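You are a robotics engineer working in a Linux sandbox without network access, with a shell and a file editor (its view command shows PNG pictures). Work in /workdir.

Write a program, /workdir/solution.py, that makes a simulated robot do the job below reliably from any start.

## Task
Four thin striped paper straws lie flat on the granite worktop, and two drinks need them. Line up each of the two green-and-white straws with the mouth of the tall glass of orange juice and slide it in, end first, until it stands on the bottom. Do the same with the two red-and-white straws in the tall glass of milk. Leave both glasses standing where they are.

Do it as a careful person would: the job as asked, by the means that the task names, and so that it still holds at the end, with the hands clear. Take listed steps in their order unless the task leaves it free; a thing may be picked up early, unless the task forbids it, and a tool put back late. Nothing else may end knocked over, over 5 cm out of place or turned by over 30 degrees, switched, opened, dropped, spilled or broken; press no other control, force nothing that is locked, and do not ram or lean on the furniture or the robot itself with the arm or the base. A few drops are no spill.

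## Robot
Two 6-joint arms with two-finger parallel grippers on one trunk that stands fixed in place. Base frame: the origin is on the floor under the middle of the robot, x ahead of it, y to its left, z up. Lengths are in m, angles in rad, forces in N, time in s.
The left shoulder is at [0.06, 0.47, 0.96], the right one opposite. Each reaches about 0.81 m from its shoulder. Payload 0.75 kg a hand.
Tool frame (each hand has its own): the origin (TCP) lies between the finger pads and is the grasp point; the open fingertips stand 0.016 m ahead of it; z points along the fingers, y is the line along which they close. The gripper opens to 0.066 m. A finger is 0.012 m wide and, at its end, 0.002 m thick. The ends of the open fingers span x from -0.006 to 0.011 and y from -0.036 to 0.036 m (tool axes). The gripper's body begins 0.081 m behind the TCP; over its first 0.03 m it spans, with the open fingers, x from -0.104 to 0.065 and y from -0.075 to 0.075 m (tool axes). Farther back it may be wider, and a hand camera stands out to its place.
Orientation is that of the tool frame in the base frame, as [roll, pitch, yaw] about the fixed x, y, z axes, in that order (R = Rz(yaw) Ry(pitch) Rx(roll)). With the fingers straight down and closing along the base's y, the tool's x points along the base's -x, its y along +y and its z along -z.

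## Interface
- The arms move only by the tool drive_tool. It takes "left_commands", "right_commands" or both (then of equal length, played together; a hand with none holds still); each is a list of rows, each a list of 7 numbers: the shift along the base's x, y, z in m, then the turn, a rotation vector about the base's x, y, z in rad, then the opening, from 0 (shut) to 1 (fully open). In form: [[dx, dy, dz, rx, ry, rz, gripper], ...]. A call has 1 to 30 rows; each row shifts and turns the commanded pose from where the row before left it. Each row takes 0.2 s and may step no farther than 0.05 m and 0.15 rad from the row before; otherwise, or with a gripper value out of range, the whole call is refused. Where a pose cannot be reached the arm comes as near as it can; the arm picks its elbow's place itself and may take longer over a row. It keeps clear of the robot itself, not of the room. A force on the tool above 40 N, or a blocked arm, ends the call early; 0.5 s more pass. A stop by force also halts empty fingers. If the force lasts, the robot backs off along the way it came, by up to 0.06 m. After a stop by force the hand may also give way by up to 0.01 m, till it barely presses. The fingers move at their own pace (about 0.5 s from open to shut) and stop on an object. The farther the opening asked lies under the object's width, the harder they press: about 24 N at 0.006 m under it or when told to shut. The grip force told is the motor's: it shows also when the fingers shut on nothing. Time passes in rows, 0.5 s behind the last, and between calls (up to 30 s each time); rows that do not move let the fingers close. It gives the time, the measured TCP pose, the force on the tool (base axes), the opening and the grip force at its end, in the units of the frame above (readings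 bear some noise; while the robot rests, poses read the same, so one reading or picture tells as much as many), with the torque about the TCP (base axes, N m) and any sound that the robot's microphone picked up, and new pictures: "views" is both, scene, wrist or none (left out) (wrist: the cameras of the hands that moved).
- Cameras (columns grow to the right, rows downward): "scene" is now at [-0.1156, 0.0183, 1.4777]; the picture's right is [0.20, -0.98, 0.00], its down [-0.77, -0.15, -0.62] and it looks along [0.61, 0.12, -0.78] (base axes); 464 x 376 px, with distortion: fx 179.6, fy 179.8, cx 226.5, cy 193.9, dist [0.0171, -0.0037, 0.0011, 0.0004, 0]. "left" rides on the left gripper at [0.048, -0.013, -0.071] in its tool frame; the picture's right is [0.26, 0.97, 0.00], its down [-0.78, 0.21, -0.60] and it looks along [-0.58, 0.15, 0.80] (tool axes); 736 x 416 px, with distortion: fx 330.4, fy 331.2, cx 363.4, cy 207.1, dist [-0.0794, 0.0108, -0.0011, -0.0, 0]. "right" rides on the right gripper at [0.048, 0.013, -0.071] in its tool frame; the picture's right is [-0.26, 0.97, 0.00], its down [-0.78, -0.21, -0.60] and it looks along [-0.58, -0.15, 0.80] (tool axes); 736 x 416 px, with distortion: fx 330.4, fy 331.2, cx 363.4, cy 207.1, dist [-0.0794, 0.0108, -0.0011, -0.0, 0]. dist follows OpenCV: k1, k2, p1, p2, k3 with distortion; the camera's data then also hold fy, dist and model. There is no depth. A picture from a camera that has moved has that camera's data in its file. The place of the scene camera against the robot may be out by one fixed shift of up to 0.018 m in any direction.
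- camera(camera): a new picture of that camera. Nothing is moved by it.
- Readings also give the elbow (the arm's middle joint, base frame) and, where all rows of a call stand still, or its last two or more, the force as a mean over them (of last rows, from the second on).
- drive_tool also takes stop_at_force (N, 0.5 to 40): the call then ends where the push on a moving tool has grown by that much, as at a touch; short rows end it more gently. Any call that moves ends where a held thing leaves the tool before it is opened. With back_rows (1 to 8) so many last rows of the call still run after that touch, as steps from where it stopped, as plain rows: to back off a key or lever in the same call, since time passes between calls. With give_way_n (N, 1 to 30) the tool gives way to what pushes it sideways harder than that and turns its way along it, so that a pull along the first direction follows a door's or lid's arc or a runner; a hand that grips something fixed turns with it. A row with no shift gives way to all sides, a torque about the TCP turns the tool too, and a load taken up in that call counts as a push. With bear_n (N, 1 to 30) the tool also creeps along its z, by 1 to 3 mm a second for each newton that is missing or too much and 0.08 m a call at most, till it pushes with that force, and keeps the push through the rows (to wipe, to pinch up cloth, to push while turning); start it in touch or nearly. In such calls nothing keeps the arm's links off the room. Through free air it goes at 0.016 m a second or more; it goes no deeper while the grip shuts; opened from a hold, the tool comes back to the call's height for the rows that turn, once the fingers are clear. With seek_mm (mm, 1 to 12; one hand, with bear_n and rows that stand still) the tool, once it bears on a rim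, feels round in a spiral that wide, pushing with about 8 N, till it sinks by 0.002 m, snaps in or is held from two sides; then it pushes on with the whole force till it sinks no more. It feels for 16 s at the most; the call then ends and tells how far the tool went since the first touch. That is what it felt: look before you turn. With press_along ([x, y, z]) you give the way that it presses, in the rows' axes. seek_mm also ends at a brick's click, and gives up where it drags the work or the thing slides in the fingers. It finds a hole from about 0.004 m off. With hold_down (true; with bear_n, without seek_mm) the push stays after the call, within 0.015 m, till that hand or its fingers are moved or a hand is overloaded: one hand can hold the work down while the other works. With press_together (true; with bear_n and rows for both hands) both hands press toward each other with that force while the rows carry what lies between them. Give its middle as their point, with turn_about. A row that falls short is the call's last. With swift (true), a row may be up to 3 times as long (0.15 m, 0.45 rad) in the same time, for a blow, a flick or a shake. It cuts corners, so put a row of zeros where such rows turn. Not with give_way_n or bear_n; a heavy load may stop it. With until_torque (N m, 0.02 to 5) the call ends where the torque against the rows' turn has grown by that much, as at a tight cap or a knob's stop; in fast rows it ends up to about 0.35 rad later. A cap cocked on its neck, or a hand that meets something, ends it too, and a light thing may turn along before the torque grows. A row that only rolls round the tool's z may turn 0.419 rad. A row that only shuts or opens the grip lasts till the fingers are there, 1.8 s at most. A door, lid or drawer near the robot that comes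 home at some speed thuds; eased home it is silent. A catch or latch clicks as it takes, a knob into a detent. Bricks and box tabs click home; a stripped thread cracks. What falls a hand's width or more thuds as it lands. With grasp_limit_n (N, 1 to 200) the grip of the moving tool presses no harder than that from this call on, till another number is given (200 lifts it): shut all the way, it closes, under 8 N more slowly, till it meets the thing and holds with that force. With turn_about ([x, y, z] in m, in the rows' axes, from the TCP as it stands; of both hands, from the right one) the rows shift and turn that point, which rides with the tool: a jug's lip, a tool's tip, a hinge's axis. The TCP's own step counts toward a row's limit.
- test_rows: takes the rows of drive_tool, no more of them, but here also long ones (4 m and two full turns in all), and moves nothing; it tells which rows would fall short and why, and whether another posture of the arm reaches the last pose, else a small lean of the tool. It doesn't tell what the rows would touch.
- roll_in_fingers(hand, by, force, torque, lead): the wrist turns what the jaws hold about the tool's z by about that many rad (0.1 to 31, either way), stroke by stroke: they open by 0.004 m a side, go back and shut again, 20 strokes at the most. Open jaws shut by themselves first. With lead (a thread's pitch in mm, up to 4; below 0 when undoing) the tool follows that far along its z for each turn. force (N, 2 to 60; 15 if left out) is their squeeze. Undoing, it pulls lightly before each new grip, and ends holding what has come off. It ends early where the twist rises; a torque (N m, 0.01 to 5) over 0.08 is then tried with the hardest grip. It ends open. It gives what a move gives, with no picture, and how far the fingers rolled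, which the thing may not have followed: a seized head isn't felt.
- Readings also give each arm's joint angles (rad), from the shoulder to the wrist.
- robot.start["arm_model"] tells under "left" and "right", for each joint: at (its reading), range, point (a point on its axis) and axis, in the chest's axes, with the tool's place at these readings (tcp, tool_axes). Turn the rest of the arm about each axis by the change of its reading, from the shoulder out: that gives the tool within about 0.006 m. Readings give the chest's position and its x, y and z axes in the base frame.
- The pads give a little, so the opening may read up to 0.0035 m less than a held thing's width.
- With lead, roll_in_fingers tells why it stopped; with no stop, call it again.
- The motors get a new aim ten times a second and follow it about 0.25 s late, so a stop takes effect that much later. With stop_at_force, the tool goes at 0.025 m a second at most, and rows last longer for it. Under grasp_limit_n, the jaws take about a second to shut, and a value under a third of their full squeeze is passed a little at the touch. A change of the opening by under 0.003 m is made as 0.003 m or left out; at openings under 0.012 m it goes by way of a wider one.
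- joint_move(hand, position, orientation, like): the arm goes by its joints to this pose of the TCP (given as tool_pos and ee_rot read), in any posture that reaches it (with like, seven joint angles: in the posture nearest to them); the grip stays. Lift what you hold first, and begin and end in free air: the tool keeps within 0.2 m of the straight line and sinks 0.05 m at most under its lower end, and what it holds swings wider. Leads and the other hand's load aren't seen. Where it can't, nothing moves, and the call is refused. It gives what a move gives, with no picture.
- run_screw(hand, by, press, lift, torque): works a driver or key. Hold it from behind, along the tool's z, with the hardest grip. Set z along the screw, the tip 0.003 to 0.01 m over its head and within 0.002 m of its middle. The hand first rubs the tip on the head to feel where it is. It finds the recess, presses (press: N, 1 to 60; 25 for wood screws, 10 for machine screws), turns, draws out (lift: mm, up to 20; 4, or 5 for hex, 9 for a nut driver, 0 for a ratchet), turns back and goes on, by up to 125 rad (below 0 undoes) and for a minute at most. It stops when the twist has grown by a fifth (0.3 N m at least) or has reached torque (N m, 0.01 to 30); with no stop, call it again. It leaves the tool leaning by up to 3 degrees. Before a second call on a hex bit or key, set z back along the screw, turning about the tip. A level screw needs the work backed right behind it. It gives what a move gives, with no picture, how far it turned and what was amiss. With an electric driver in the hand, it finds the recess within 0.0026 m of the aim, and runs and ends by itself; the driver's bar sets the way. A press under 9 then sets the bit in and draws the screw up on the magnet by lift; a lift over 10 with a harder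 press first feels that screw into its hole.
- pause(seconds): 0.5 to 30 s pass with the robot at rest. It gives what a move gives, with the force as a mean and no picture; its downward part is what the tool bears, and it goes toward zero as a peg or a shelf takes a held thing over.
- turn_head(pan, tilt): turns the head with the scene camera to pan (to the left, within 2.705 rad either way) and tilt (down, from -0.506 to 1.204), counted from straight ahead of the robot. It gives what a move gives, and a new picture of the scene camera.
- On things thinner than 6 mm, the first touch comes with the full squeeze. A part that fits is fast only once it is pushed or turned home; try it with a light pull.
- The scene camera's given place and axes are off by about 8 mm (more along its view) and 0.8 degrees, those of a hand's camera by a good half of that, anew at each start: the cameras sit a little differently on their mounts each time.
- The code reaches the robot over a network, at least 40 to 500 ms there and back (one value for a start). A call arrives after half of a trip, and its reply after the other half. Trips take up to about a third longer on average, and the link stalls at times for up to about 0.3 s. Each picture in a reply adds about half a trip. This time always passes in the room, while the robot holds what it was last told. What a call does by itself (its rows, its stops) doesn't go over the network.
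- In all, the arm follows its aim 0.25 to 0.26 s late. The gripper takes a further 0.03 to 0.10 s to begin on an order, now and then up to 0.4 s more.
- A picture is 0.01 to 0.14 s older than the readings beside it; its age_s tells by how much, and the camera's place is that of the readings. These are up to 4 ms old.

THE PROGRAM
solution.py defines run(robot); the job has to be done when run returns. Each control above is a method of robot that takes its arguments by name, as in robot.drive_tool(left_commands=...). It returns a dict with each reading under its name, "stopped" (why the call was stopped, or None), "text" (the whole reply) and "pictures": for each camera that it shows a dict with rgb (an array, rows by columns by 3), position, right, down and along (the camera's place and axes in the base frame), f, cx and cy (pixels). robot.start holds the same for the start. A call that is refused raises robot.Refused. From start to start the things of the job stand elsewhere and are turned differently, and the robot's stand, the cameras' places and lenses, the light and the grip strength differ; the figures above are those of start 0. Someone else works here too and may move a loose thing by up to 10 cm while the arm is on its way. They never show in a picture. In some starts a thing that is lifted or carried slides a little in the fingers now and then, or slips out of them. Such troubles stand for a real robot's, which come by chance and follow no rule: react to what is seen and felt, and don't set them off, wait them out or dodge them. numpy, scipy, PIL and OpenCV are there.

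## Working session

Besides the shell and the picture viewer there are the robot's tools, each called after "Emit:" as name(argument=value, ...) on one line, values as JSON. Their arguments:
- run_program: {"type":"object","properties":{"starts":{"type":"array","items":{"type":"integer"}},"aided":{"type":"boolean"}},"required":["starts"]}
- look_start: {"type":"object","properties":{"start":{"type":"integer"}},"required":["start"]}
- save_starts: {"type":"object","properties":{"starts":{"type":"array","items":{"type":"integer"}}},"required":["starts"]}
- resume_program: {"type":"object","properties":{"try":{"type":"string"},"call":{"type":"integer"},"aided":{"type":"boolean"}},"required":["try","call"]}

Start 0 reads:
t: 0.0
left_tool_pos: [0.304, 0.1825, 1.1004]
left_ee_rot: [3.133, -0.007, 3.142]
left_contact_force: [-0.3, 0.4, -0.4]
left_wrist_torque: [0.05, 0.0, -0.02]
left_opening: 0.066
left_grasp_force: 0.1
left_joint angles: [0.867, 0.079, 0.0, 1.339, 0.0, 1.737, 0.866]
left_elbow: [0.1141, 0.4068, 1.2541]
right_tool_pos: [0.2767, -0.086, 1.0997]
right_ee_rot: [-3.131, -0.007, -3.14]
right_contact_force: [-0.4, 0.8, 0.8]
right_wrist_torque: [0.01, -0.03, -0.02]
right_opening: 0.066
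right_grasp_force: 0.0
right_joint angles: [1.056, 0.328, 0.0, 0.991, 0.002, 1.834, 1.054]
right_elbow: [0.1349, -0.3371, 1.225]
chest position: [-0.0, 0.0001, 0.9598]
chest axes: [[1.0, 0.0, 0.0], [0.0, 1.0, 0.0], [0.0, 0.0, 1.0]]
head pan, tilt: [0.199, 0.901]
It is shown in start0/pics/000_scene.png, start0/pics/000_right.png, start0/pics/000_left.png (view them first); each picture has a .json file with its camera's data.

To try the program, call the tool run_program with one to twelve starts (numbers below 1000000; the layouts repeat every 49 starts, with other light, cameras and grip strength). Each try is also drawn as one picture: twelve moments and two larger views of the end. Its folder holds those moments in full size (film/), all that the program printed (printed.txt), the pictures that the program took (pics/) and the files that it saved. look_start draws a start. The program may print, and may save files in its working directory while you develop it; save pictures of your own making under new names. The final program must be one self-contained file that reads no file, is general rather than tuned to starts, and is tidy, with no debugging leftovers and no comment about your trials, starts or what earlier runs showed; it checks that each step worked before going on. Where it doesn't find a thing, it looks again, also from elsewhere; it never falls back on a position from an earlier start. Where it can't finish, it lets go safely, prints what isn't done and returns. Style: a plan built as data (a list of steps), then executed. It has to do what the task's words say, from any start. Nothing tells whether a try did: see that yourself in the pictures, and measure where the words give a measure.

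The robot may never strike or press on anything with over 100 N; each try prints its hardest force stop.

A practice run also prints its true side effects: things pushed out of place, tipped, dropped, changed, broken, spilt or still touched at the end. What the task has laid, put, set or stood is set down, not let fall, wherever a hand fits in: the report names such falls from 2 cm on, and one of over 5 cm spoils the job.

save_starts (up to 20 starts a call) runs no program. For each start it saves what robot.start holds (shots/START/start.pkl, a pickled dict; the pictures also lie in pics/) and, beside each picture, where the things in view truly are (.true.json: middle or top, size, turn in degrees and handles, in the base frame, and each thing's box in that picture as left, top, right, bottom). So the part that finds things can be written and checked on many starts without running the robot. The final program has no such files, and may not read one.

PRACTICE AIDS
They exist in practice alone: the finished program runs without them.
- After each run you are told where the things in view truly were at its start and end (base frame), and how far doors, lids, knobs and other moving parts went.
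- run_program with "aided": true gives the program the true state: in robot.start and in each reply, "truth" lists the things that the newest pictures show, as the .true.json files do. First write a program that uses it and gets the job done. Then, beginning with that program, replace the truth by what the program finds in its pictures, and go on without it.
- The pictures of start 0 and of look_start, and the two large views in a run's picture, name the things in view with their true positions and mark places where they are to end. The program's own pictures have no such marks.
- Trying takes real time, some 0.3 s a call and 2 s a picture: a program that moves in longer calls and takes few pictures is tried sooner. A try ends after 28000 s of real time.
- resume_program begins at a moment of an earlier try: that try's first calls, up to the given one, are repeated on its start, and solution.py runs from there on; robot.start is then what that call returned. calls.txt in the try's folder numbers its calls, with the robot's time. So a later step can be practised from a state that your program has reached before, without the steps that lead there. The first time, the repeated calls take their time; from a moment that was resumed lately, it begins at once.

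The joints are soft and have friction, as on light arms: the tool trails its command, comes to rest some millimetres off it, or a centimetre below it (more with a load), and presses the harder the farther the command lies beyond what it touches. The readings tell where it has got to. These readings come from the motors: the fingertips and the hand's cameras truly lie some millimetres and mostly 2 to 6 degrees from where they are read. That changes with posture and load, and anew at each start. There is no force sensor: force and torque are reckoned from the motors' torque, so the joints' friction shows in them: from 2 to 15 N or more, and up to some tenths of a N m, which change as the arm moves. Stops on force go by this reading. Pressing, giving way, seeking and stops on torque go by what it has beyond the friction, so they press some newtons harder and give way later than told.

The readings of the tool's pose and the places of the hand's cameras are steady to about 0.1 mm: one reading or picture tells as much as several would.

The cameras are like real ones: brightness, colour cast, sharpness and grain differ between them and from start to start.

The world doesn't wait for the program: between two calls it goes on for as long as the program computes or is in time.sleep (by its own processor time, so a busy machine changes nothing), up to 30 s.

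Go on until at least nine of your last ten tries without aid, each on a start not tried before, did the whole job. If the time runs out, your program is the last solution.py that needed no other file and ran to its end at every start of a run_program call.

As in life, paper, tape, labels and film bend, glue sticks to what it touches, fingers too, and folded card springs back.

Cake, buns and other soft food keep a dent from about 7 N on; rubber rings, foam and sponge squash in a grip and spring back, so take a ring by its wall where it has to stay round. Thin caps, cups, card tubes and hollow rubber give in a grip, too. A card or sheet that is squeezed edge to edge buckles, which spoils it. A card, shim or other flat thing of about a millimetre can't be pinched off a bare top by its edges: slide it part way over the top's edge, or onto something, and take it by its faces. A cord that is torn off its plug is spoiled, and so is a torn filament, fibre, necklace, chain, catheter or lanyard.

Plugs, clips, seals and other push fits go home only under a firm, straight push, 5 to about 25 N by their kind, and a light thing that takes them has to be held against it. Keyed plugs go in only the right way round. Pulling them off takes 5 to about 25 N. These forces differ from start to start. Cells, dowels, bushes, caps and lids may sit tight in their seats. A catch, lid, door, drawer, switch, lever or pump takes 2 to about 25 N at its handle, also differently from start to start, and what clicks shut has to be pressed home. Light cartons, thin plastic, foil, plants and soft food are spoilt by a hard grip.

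```bash
cd /workdir; ls -laR . | head -50; cat start0/pics/*.json; nproc; free -g; python3 -c "import cv2, scipy, numpy; print(cv2.__version__, scipy.__version__, numpy.__version__)"
```

```text
.:
total 16
drwxr-xr-x  4 agent agent 4096 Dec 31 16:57 .
drwxr-xr-x 22 root  root  4096 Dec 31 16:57 ..
drwxr-xr-x  2 agent agent 4096 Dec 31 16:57 pics
drwxr-xr-x  3 agent agent 4096 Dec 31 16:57 start0

./pics:
total 8
drwxr-xr-x 2 agent agent 4096 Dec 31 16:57 .
drwxr-xr-x 4 agent agent 4096 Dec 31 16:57 ..

./start0:
total 12
drwxr-xr-x 3 agent agent 4096 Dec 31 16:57 .
drwxr-xr-x 4 agent agent 4096 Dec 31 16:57 ..
drwxr-xr-x 2 agent agent 4096 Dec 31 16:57 pics

./start0/pics:
total 1212
drwxr-xr-x 2 agent agent   4096 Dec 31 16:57 .
drwxr-xr-x 3 agent agent   4096 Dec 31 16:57 ..
-rw-r--r-- 1 agent agent    270 Jan  1  1970 000_left.json
-rw-r--r-- 1 agent agent 535636 Jan  1  1970 000_left.png
-rw-r--r-- 1 agent agent    277 Jan  1  1970 000_right.json
-rw-r--r-- 1 agent agent 425124 Jan  1  1970 000_right.png
-rw-r--r-- 1 agent agent    277 Jan  1  1970 000_scene.json
-rw-r--r-- 1 agent agent 257821 Jan  1  1970 000_scene.png
{"position": [0.2564, 0.169, 1.1724], "right": [-0.2556, 0.9668, 0.011], "down": [0.78, 0.1994, 0.5931], "along": [0.5712, 0.1602, -0.805], "f": 330.4, "cx": 363.4, "cy": 207.1, "fy": 331.2, "dist": [-0.0794, 0.0108, -0.0011, -0.0, 0], "model": "radial", "age_s": 0.024}{"position": [0.228, -0.0727, 1.1707], "right": [0.2542, 0.9671, -0.0107], "down": [0.7799, -0.1984, 0.5935], "along": [0.5718, -0.1592, -0.8047], "f": 330.4, "cx": 363.4, "cy": 207.1, "fy": 331.2, "dist": [-0.0794, 0.0108, -0.0011, -0.0, 0], "model": "radial", "age_s": 0.023}{"position": [-0.1156, 0.0183, 1.4777], "right": [0.1969, -0.9804, 0.0], "down": [-0.7681, -0.1542, -0.6215],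 "along": [0.6093, 0.1224, -0.7834], "f": 179.6, "cx": 226.5, "cy": 193.9, "fy": 179.8, "dist": [0.0171, -0.0037, 0.0011, 0.0004, 0], "model": "radial", "age_s": 0.051}2
               total        used        free      shared  buff/cache   available
Mem:               3           0           3           0           0           3
Swap:              0           0           0
4.12.0 1.16.1 2.3.5
```

View /workdir/start0/pics/000_scene.png

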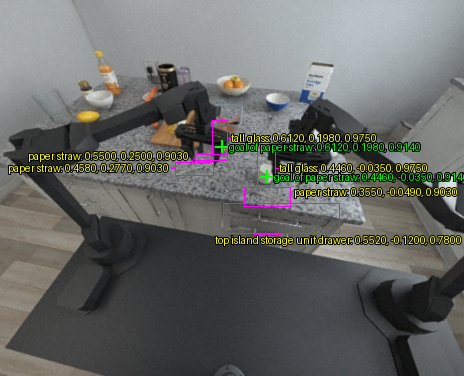

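View /workdir/start0/pics/000_right.png

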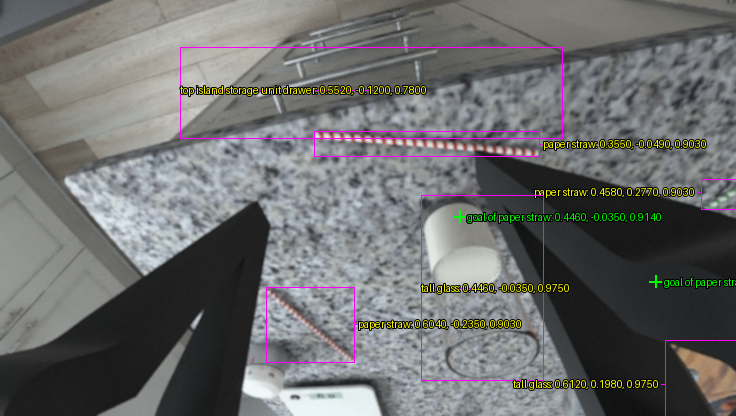

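View /workdir/start0/pics/000_left.png

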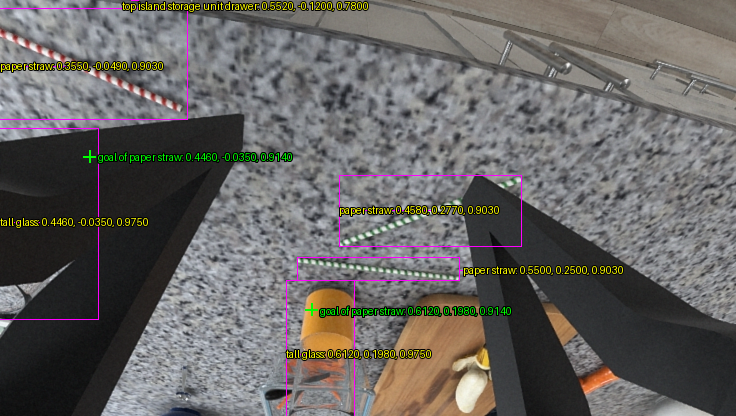

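Emit:
save_starts(starts=[0,1,2,3,4,5,6,7,8,9,10,11,12,13,14,15,16,17,18,19])

```text
shots/0: start.pkl, pics/000_scene.true.json, pics/000_right.true.json, pics/000_left.true.json
shots/1: start.pkl, pics/000_scene.true.json, pics/000_right.true.json, pics/000_left.true.json
shots/2: start.pkl, pics/000_scene.true.json, pics/000_right.true.json, pics/000_left.true.json
shots/3: start.pkl, pics/000_scene.true.json, pics/000_right.true.json, pics/000_left.true.json
shots/4: start.pkl, pics/000_scene.true.json, pics/000_right.true.json, pics/000_left.true.json
shots/5: start.pkl, pics/000_scene.true.json, pics/000_right.true.json, pics/000_left.true.json
shots/6: start.pkl, pics/000_scene.true.json, pics/000_right.true.json, pics/000_left.true.json
shots/7: start.pkl, pics/000_scene.true.json, pics/000_right.true.json, pics/000_left.true.json
shots/8: start.pkl, pics/000_scene.true.json, pics/000_right.true.json, pics/000_left.true.json
shots/9: start.pkl, pics/000_scene.true.json, pics/000_right.true.json, pics/000_left.true.json
shots/10: start.pkl, pics/000_scene.true.json, pics/000_right.true.json, pics/000_left.true.json
shots/11: start.pkl, pics/000_scene.true.json, pics/000_right.true.json, pics/000_left.true.json
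shots/12: start.pkl, pics/000_scene.true.json, pics/000_right.true.json, pics/000_left.true.json
shots/13: start.pkl, pics/000_scene.true.json, pics/000_right.true.json, pics/000_left.true.json
shots/14: start.pkl, pics/000_scene.true.json, pics/000_right.true.json, pics/000_left.true.json
shots/15: start.pkl, pics/000_scene.true.json, pics/000_right.true.json, pics/000_left.true.json
shots/16: start.pkl, pics/000_scene.true.json, pics/000_right.true.json, pics/000_left.true.json
shots/17: start.pkl, pics/000_scene.true.json, pics/000_right.true.json, pics/000_left.true.json
shots/18: start.pkl, pics/000_scene.true.json, pics/000_right.true.json, pics/000_left.true.json
shots/19: start.pkl, pics/000_scene.true.json, pics/000_right.true.json, pics/000_left.true.json
```

Emit:
save_starts(starts=[20,21,22,23,24,25,26,27,28,29,30,31,32,33,34,35,36,37,38,39])

```text
shots/20: start.pkl, pics/000_scene.true.json, pics/000_right.true.json, pics/000_left.true.json
shots/21: start.pkl, pics/000_scene.true.json, pics/000_right.true.json, pics/000_left.true.json
shots/22: start.pkl, pics/000_scene.true.json, pics/000_right.true.json, pics/000_left.true.json
shots/23: start.pkl, pics/000_scene.true.json, pics/000_right.true.json, pics/000_left.true.json
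shots/24: start.pkl, pics/000_scene.true.json, pics/000_right.true.json, pics/000_left.true.json
shots/25: start.pkl, pics/000_scene.true.json, pics/000_right.true.json, pics/000_left.true.json
shots/26: start.pkl, pics/000_scene.true.json, pics/000_right.true.json, pics/000_left.true.json
shots/27: start.pkl, pics/000_scene.true.json, pics/000_right.true.json, pics/000_left.true.json
shots/28: start.pkl, pics/000_scene.true.json, pics/000_right.true.json, pics/000_left.true.json
shots/29: start.pkl, pics/000_scene.true.json, pics/000_right.true.json, pics/000_left.true.json
shots/30: start.pkl, pics/000_scene.true.json, pics/000_right.true.json, pics/000_left.true.json
shots/31: start.pkl, pics/000_scene.true.json, pics/000_right.true.json, pics/000_left.true.json
shots/32: start.pkl, pics/000_scene.true.json, pics/000_right.true.json, pics/000_left.true.json
shots/33: start.pkl, pics/000_scene.true.json, pics/000_right.true.json, pics/000_left.true.json
shots/34: start.pkl, pics/000_scene.true.json, pics/000_right.true.json, pics/000_left.true.json
shots/35: start.pkl, pics/000_scene.true.json, pics/000_right.true.json, pics/000_left.true.json
shots/36: start.pkl, pics/000_scene.true.json, pics/000_right.true.json, pics/000_left.true.json
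shots/37: start.pkl, pics/000_scene.true.json, pics/000_right.true.json, pics/000_left.true.json
shots/38: start.pkl, pics/000_scene.true.json, pics/000_right.true.json, pics/000_left.true.json
shots/39: start.pkl, pics/000_scene.true.json, pics/000_right.true.json, pics/000_left.true.json
```

```bash
cd /workdir; ls -R shots/0; cat shots/0/pics/000_scene.true.json; echo; cat shots/0/pics/000_right.true.json; python3 -c "
import pickle, numpy as np
s=pickle.load(open('shots/0/start.pkl','rb'))
for k,v in s.items():
    if k=='pictures':
        for c,p in v.items():
            print(c,{a:(b if a!='rgb' else b.shape) for a,b in p.items()})
    else: print(k,':',v)
"
```

```text
shots/0:
pics
start.pkl

shots/0/pics:
000_left.json
000_left.png
000_left.true.json
000_right.json
000_right.png
000_right.true.json
000_scene.json
000_scene.png
000_scene.true.json
{"time_s": 0.0, "things": [{"name": "paper straw", "centre": [0.55, 0.25, 0.903], "size": [0.197, 0.006, 0.006], "yaw": -90.0, "tilt": 0, "foot_top_z": [0.9, 0.906], "box": [195, 154, 227, 160]}, {"name": "glass", "top": [0.612, 0.198, 0.914], "size": [0.041, 0.041], "yaw": 153.0}, {"name": "paper straw", "centre": [0.458, 0.277, 0.903], "size": [0.197, 0.006, 0.006], "yaw": 126.0, "tilt": 0, "foot_top_z": [0.9, 0.906], "box": [175, 162, 213, 175]}, {"name": "paper straw", "centre": [0.355, -0.049, 0.903], "size": [0.197, 0.006, 0.006], "yaw": -107.0, "tilt": 0, "foot_top_z": [0.9, 0.906], "box": [244, 187, 290, 206]}, {"name": "glass", "top": [0.446, -0.035, 0.914], "size": [0.041, 0.041], "yaw": 24.0}, {"name": "paper straw", "centre": [0.604, -0.235, 0.903], "size": [0.197, 0.006, 0.006], "yaw": -162.0, "tilt": 0, "foot_top_z": [0.9, 0.906]}, {"name": "tall glass", "centre": [0.446, -0.035, 0.975], "size": [0.064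, 0.062, 0.15], "yaw": 24.0, "tilt": 0, "foot_top_z": [0.9, 1.05], "box": [257, 148, 275, 185]}, {"name": "tall glass", "centre": [0.612, 0.198, 0.975], "size": [0.064, 0.062, 0.15], "yaw": 153.0, "tilt": 0, "foot_top_z": [0.9, 1.05], "box": [212, 120, 227, 154]}, {"name": "top island storage unit drawer", "centre": [0.552, -0.12, 0.78], "handles": [[0.307, -0.12, 0.797]], "moves": "slides", "axis": [-1.0, 0.0, 0.0], "now": 0.0, "shut_open": [0.0, 0.475], "box": [223, 203, 339, 233]}]}
{"time_s": 0.0, "things": [{"name": "paper straw", "centre": [0.55, 0.25, 0.903], "size": [0.197, 0.006, 0.006], "yaw": -90.0, "tilt": 0, "foot_top_z": [0.9, 0.906]}, {"name": "glass", "top": [0.612, 0.198, 0.914], "size": [0.041, 0.041], "yaw": 153.0}, {"name": "paper straw", "centre": [0.458, 0.277, 0.903], "size": [0.197, 0.006, 0.006], "yaw": 126.0, "tilt": 0, "foot_top_z": [0.9, 0.906], "box": [701, 179, 747, 209]}, {"name": "paper straw", "centre": [0.355, -0.049, 0.903], "size": [0.197, 0.006, 0.006], "yaw": -107.0, "tilt": 0, "foot_top_z": [0.9, 0.906], "box": [314, 131, 539, 156]}, {"name": "glass", "top": [0.446, -0.035, 0.914], "size": [0.041, 0.041], "yaw": 24.0}, {"name": "paper straw", "centre": [0.604, -0.235, 0.903], "size": [0.197, 0.006, 0.006], "yaw": -162.0, "tilt": 0, "foot_top_z": [0.9, 0.906], "box": [266, 287, 354, 362]}, {"name": "tall glass", "centre": [0.446, -0.035, 0.975], "size": [0.064, 0.062, 0.15], "yaw": 24.0, "tilt": 0, "foot_top_z": [0.9, 1.05], "box": [421, 195, 543, 380]}, {"name": "tall glass", "centre": [0.612, 0.198, 0.975], "size": [0.064, 0.062, 0.15], "yaw": 153.0, "tilt": 0, "foot_top_z": [0.9, 1.05], "box": [665, 340, 743, 423]}, {"name": "top island storage unit drawer", "centre": [0.552, -0.12, 0.78], "handles": [[0.307, -0.12, 0.797]], "moves":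 "slides", "axis": [-1.0, 0.0, 0.0], "now": 0.0, "shut_open": [0.0, 0.475], "box": [180, 47, 562, 138]}]}stopped : None
text : t: 0.0
left_tool_pos: [0.304, 0.1825, 1.1004]
left_ee_rot: [3.133, -0.007, 3.142]
left_contact_force: [-0.3, 0.4, -0.4]
left_wrist_torque: [0.05, 0.0, -0.02]
left_opening: 0.066
left_grasp_force: 0.1
left_joint angles: [0.867, 0.079, 0.0, 1.339, 0.0, 1.737, 0.866]
left_elbow: [0.1141, 0.4068, 1.2541]
right_tool_pos: [0.2767, -0.086, 1.0997]
right_ee_rot: [-3.131, -0.007, -3.14]
right_contact_force: [-0.4, 0.8, 0.8]
right_wrist_torque: [0.01, -0.03, -0.02]
right_opening: 0.066
right_grasp_force: 0.0
right_joint angles: [1.056, 0.328, 0.0, 0.991, 0.002, 1.834, 1.054]
right_elbow: [0.1349, -0.3371, 1.225]
chest position: [-0.0, 0.0001, 0.9598]
chest axes: [[1.0, 0.0, 0.0], [0.0, 1.0, 0.0], [0.0, 0.0, 1.0]]
head pan, tilt: [0.199, 0.901]
t : 0.0
left_tool_pos : [0.304, 0.1825, 1.1004]
left_ee_rot : [3.133, -0.007, 3.142]
left_contact_force : [-0.3, 0.4, -0.4]
left_wrist_torque : [0.05, 0.0, -0.02]
left_opening : 0.066
left_grasp_force : 0.1
left_joint angles : [0.867, 0.079, 0.0, 1.339, 0.0, 1.737, 0.866]
left_elbow : [0.1141, 0.4068, 1.2541]
right_tool_pos : [0.2767, -0.086, 1.0997]
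right_ee_rot : [-3.131, -0.007, -3.14]
right_contact_force : [-0.4, 0.8, 0.8]
right_wrist_torque : [0.01, -0.03, -0.02]
right_opening : 0.066
right_grasp_force : 0.0
right_joint angles : [1.056, 0.328, 0.0, 0.991, 0.002, 1.834, 1.054]
right_elbow : [0.1349, -0.3371, 1.225]
chest position : [-0.0, 0.0001, 0.9598]
chest axes : [[1.0, 0.0, 0.0], [0.0, 1.0, 0.0], [0.0, 0.0, 1.0]]
head pan, tilt : [0.199, 0.901]
scene {'position': array([-0.1156,  0.0183,  1.4777]), 'right': array([ 0.1969, -0.9804,  0.    ]), 'down': array([-0.7681, -0.1542, -0.6215]), 'along': array([ 0.6093,  0.1224, -0.7834]), 'f': 179.6, 'cx': 226.5, 'cy': 193.9, 'fy': 179.8, 'dist': array([ 0.0171, -0.0037,  0.0011,  0.0004,  0.    ]), 'model': 'radial', 'age_s': 0.051, 'rgb': (376, 464, 3)}
right {'position': array([ 0.228 , -0.0727,  1.1707]), 'right': array([ 0.2542,  0.9671, -0.0107]), 'down': array([ 0.7799, -0.1984,  0.5935]), 'along': array([ 0.5718, -0.1592, -0.8047]), 'f': 330.4, 'cx': 363.4, 'cy': 207.1, 'fy': 331.2, 'dist': array([-0.0794,  0.0108, -0.0011, -0.    ,  0.    ]), 'model': 'radial', 'age_s': 0.023, 'rgb': (416, 736, 3)}
left {'position': array([0.2564, 0.169 , 1.1724]), 'right': array([-0.2556,  0.9668,  0.011 ]), 'down': array([0.78  , 0.1994, 0.5931]), 'along': array([ 0.5712,  0.1602, -0.805 ]), 'f': 330.4, 'cx': 363.4, 'cy': 207.1, 'fy': 331.2, 'dist': array([-0.0794,  0.0108, -0.0011, -0.    ,  0.    ]), 'model': 'radial', 'age_s': 0.024, 'rgb': (416, 736, 3)}
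arm_model : {'left': {'at': [0.86691, 0.07837, 0.00017, 1.33902, 0.00052, 1.73573, 0.86568], 'range': [[-3.05433, 3.05433], [-1.81514, 1.22173], [0.0, 0.0], [0.03491, 3.10669], [-3.05433, 3.05433], [-1.8326, 2.19911], [-3.05433, 3.05433]], 'point': [[0.06, 0.47, -0.048], [0.06, 0.47, 0.0], [0.06, 0.47, 0.0], [0.1136, 0.4068, 0.2944], [0.2416, 0.2562, 0.325], [0.3055, 0.1808, 0.3403], [0.3047, 0.1817, 0.2355]], 'axis': [[0.0, 0.0, -1.0], [0.7623, 0.6472, 0.0], [0.0, 0.0, 0.0], [0.7623, 0.6472, 0.0], [-0.6396, 0.7534, -0.1528], [0.7624, 0.6472, -0.0005], [0.0079, -0.0085, 0.9999]], 'slides': [False, False, False, False, False, False, False], 'tcp': [0.304, 0.1825, 0.1405], 'tool_axes': [[-1.0, 0.0004, 0.0071], [0.0005, 1.0, 0.0085], [-0.0071, 0.0085, -0.9999]]}, 'right': {'at': [1.0561, 0.32742, 0.0, 0.99187, 0.00105, 1.83486, 1.05418], 'range': [[-3.05433, 3.05433], [-1.81514, 1.22173], [0.0, 0.0], [0.03491, 3.10669], [-3.05433, 3.05433], [-1.8326, 2.19911], [-3.05433, 3.05433]], 'point': [[0.06, -0.47, -0.0481], [0.06, -0.47, 0.0], [0.06, -0.47, 0.0], [0.1352, -0.3369, 0.2649], [0.2306, -0.1683, 0.3147], [0.2783, -0.084, 0.3396], [0.2775, -0.0851, 0.2348]], 'axis': [[0.0, 0.0, 1.0], [-0.8705, 0.4922, 0.0], [0.0, 0.0, 0.0], [-0.8705, 0.4922, 0.0], [0.4767, 0.8431, 0.2489], [-0.8706, 0.492, 0.001], [-0.007, -0.0104, -0.9999]], 'slides': [False, False, False, False, False, False, False], 'tcp': [0.2769, -0.0861, 0.1398], 'tool_axes': [[-1.0, -0.0015, 0.0062], [-0.0015, 0.9999, -0.0103], [-0.0062, -0.0104, -0.9999]]}}
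```

Emit:
save_starts(starts=[40,41,42,43,44,45,46,47,48])

```text
shots/40: start.pkl, pics/000_scene.true.json, pics/000_right.true.json, pics/000_left.true.json
shots/41: start.pkl, pics/000_scene.true.json, pics/000_right.true.json, pics/000_left.true.json
shots/42: start.pkl, pics/000_scene.true.json, pics/000_right.true.json, pics/000_left.true.json
shots/43: start.pkl, pics/000_scene.true.json, pics/000_right.true.json, pics/000_left.true.json
shots/44: start.pkl, pics/000_scene.true.json, pics/000_right.true.json, pics/000_left.true.json
shots/45: start.pkl, pics/000_scene.true.json, pics/000_right.true.json, pics/000_left.true.json
shots/46: start.pkl, pics/000_scene.true.json, pics/000_right.true.json, pics/000_left.true.json
shots/47: start.pkl, pics/000_scene.true.json, pics/000_right.true.json, pics/000_left.true.json
shots/48: start.pkl, pics/000_scene.true.json, pics/000_right.true.json, pics/000_left.true.json
```

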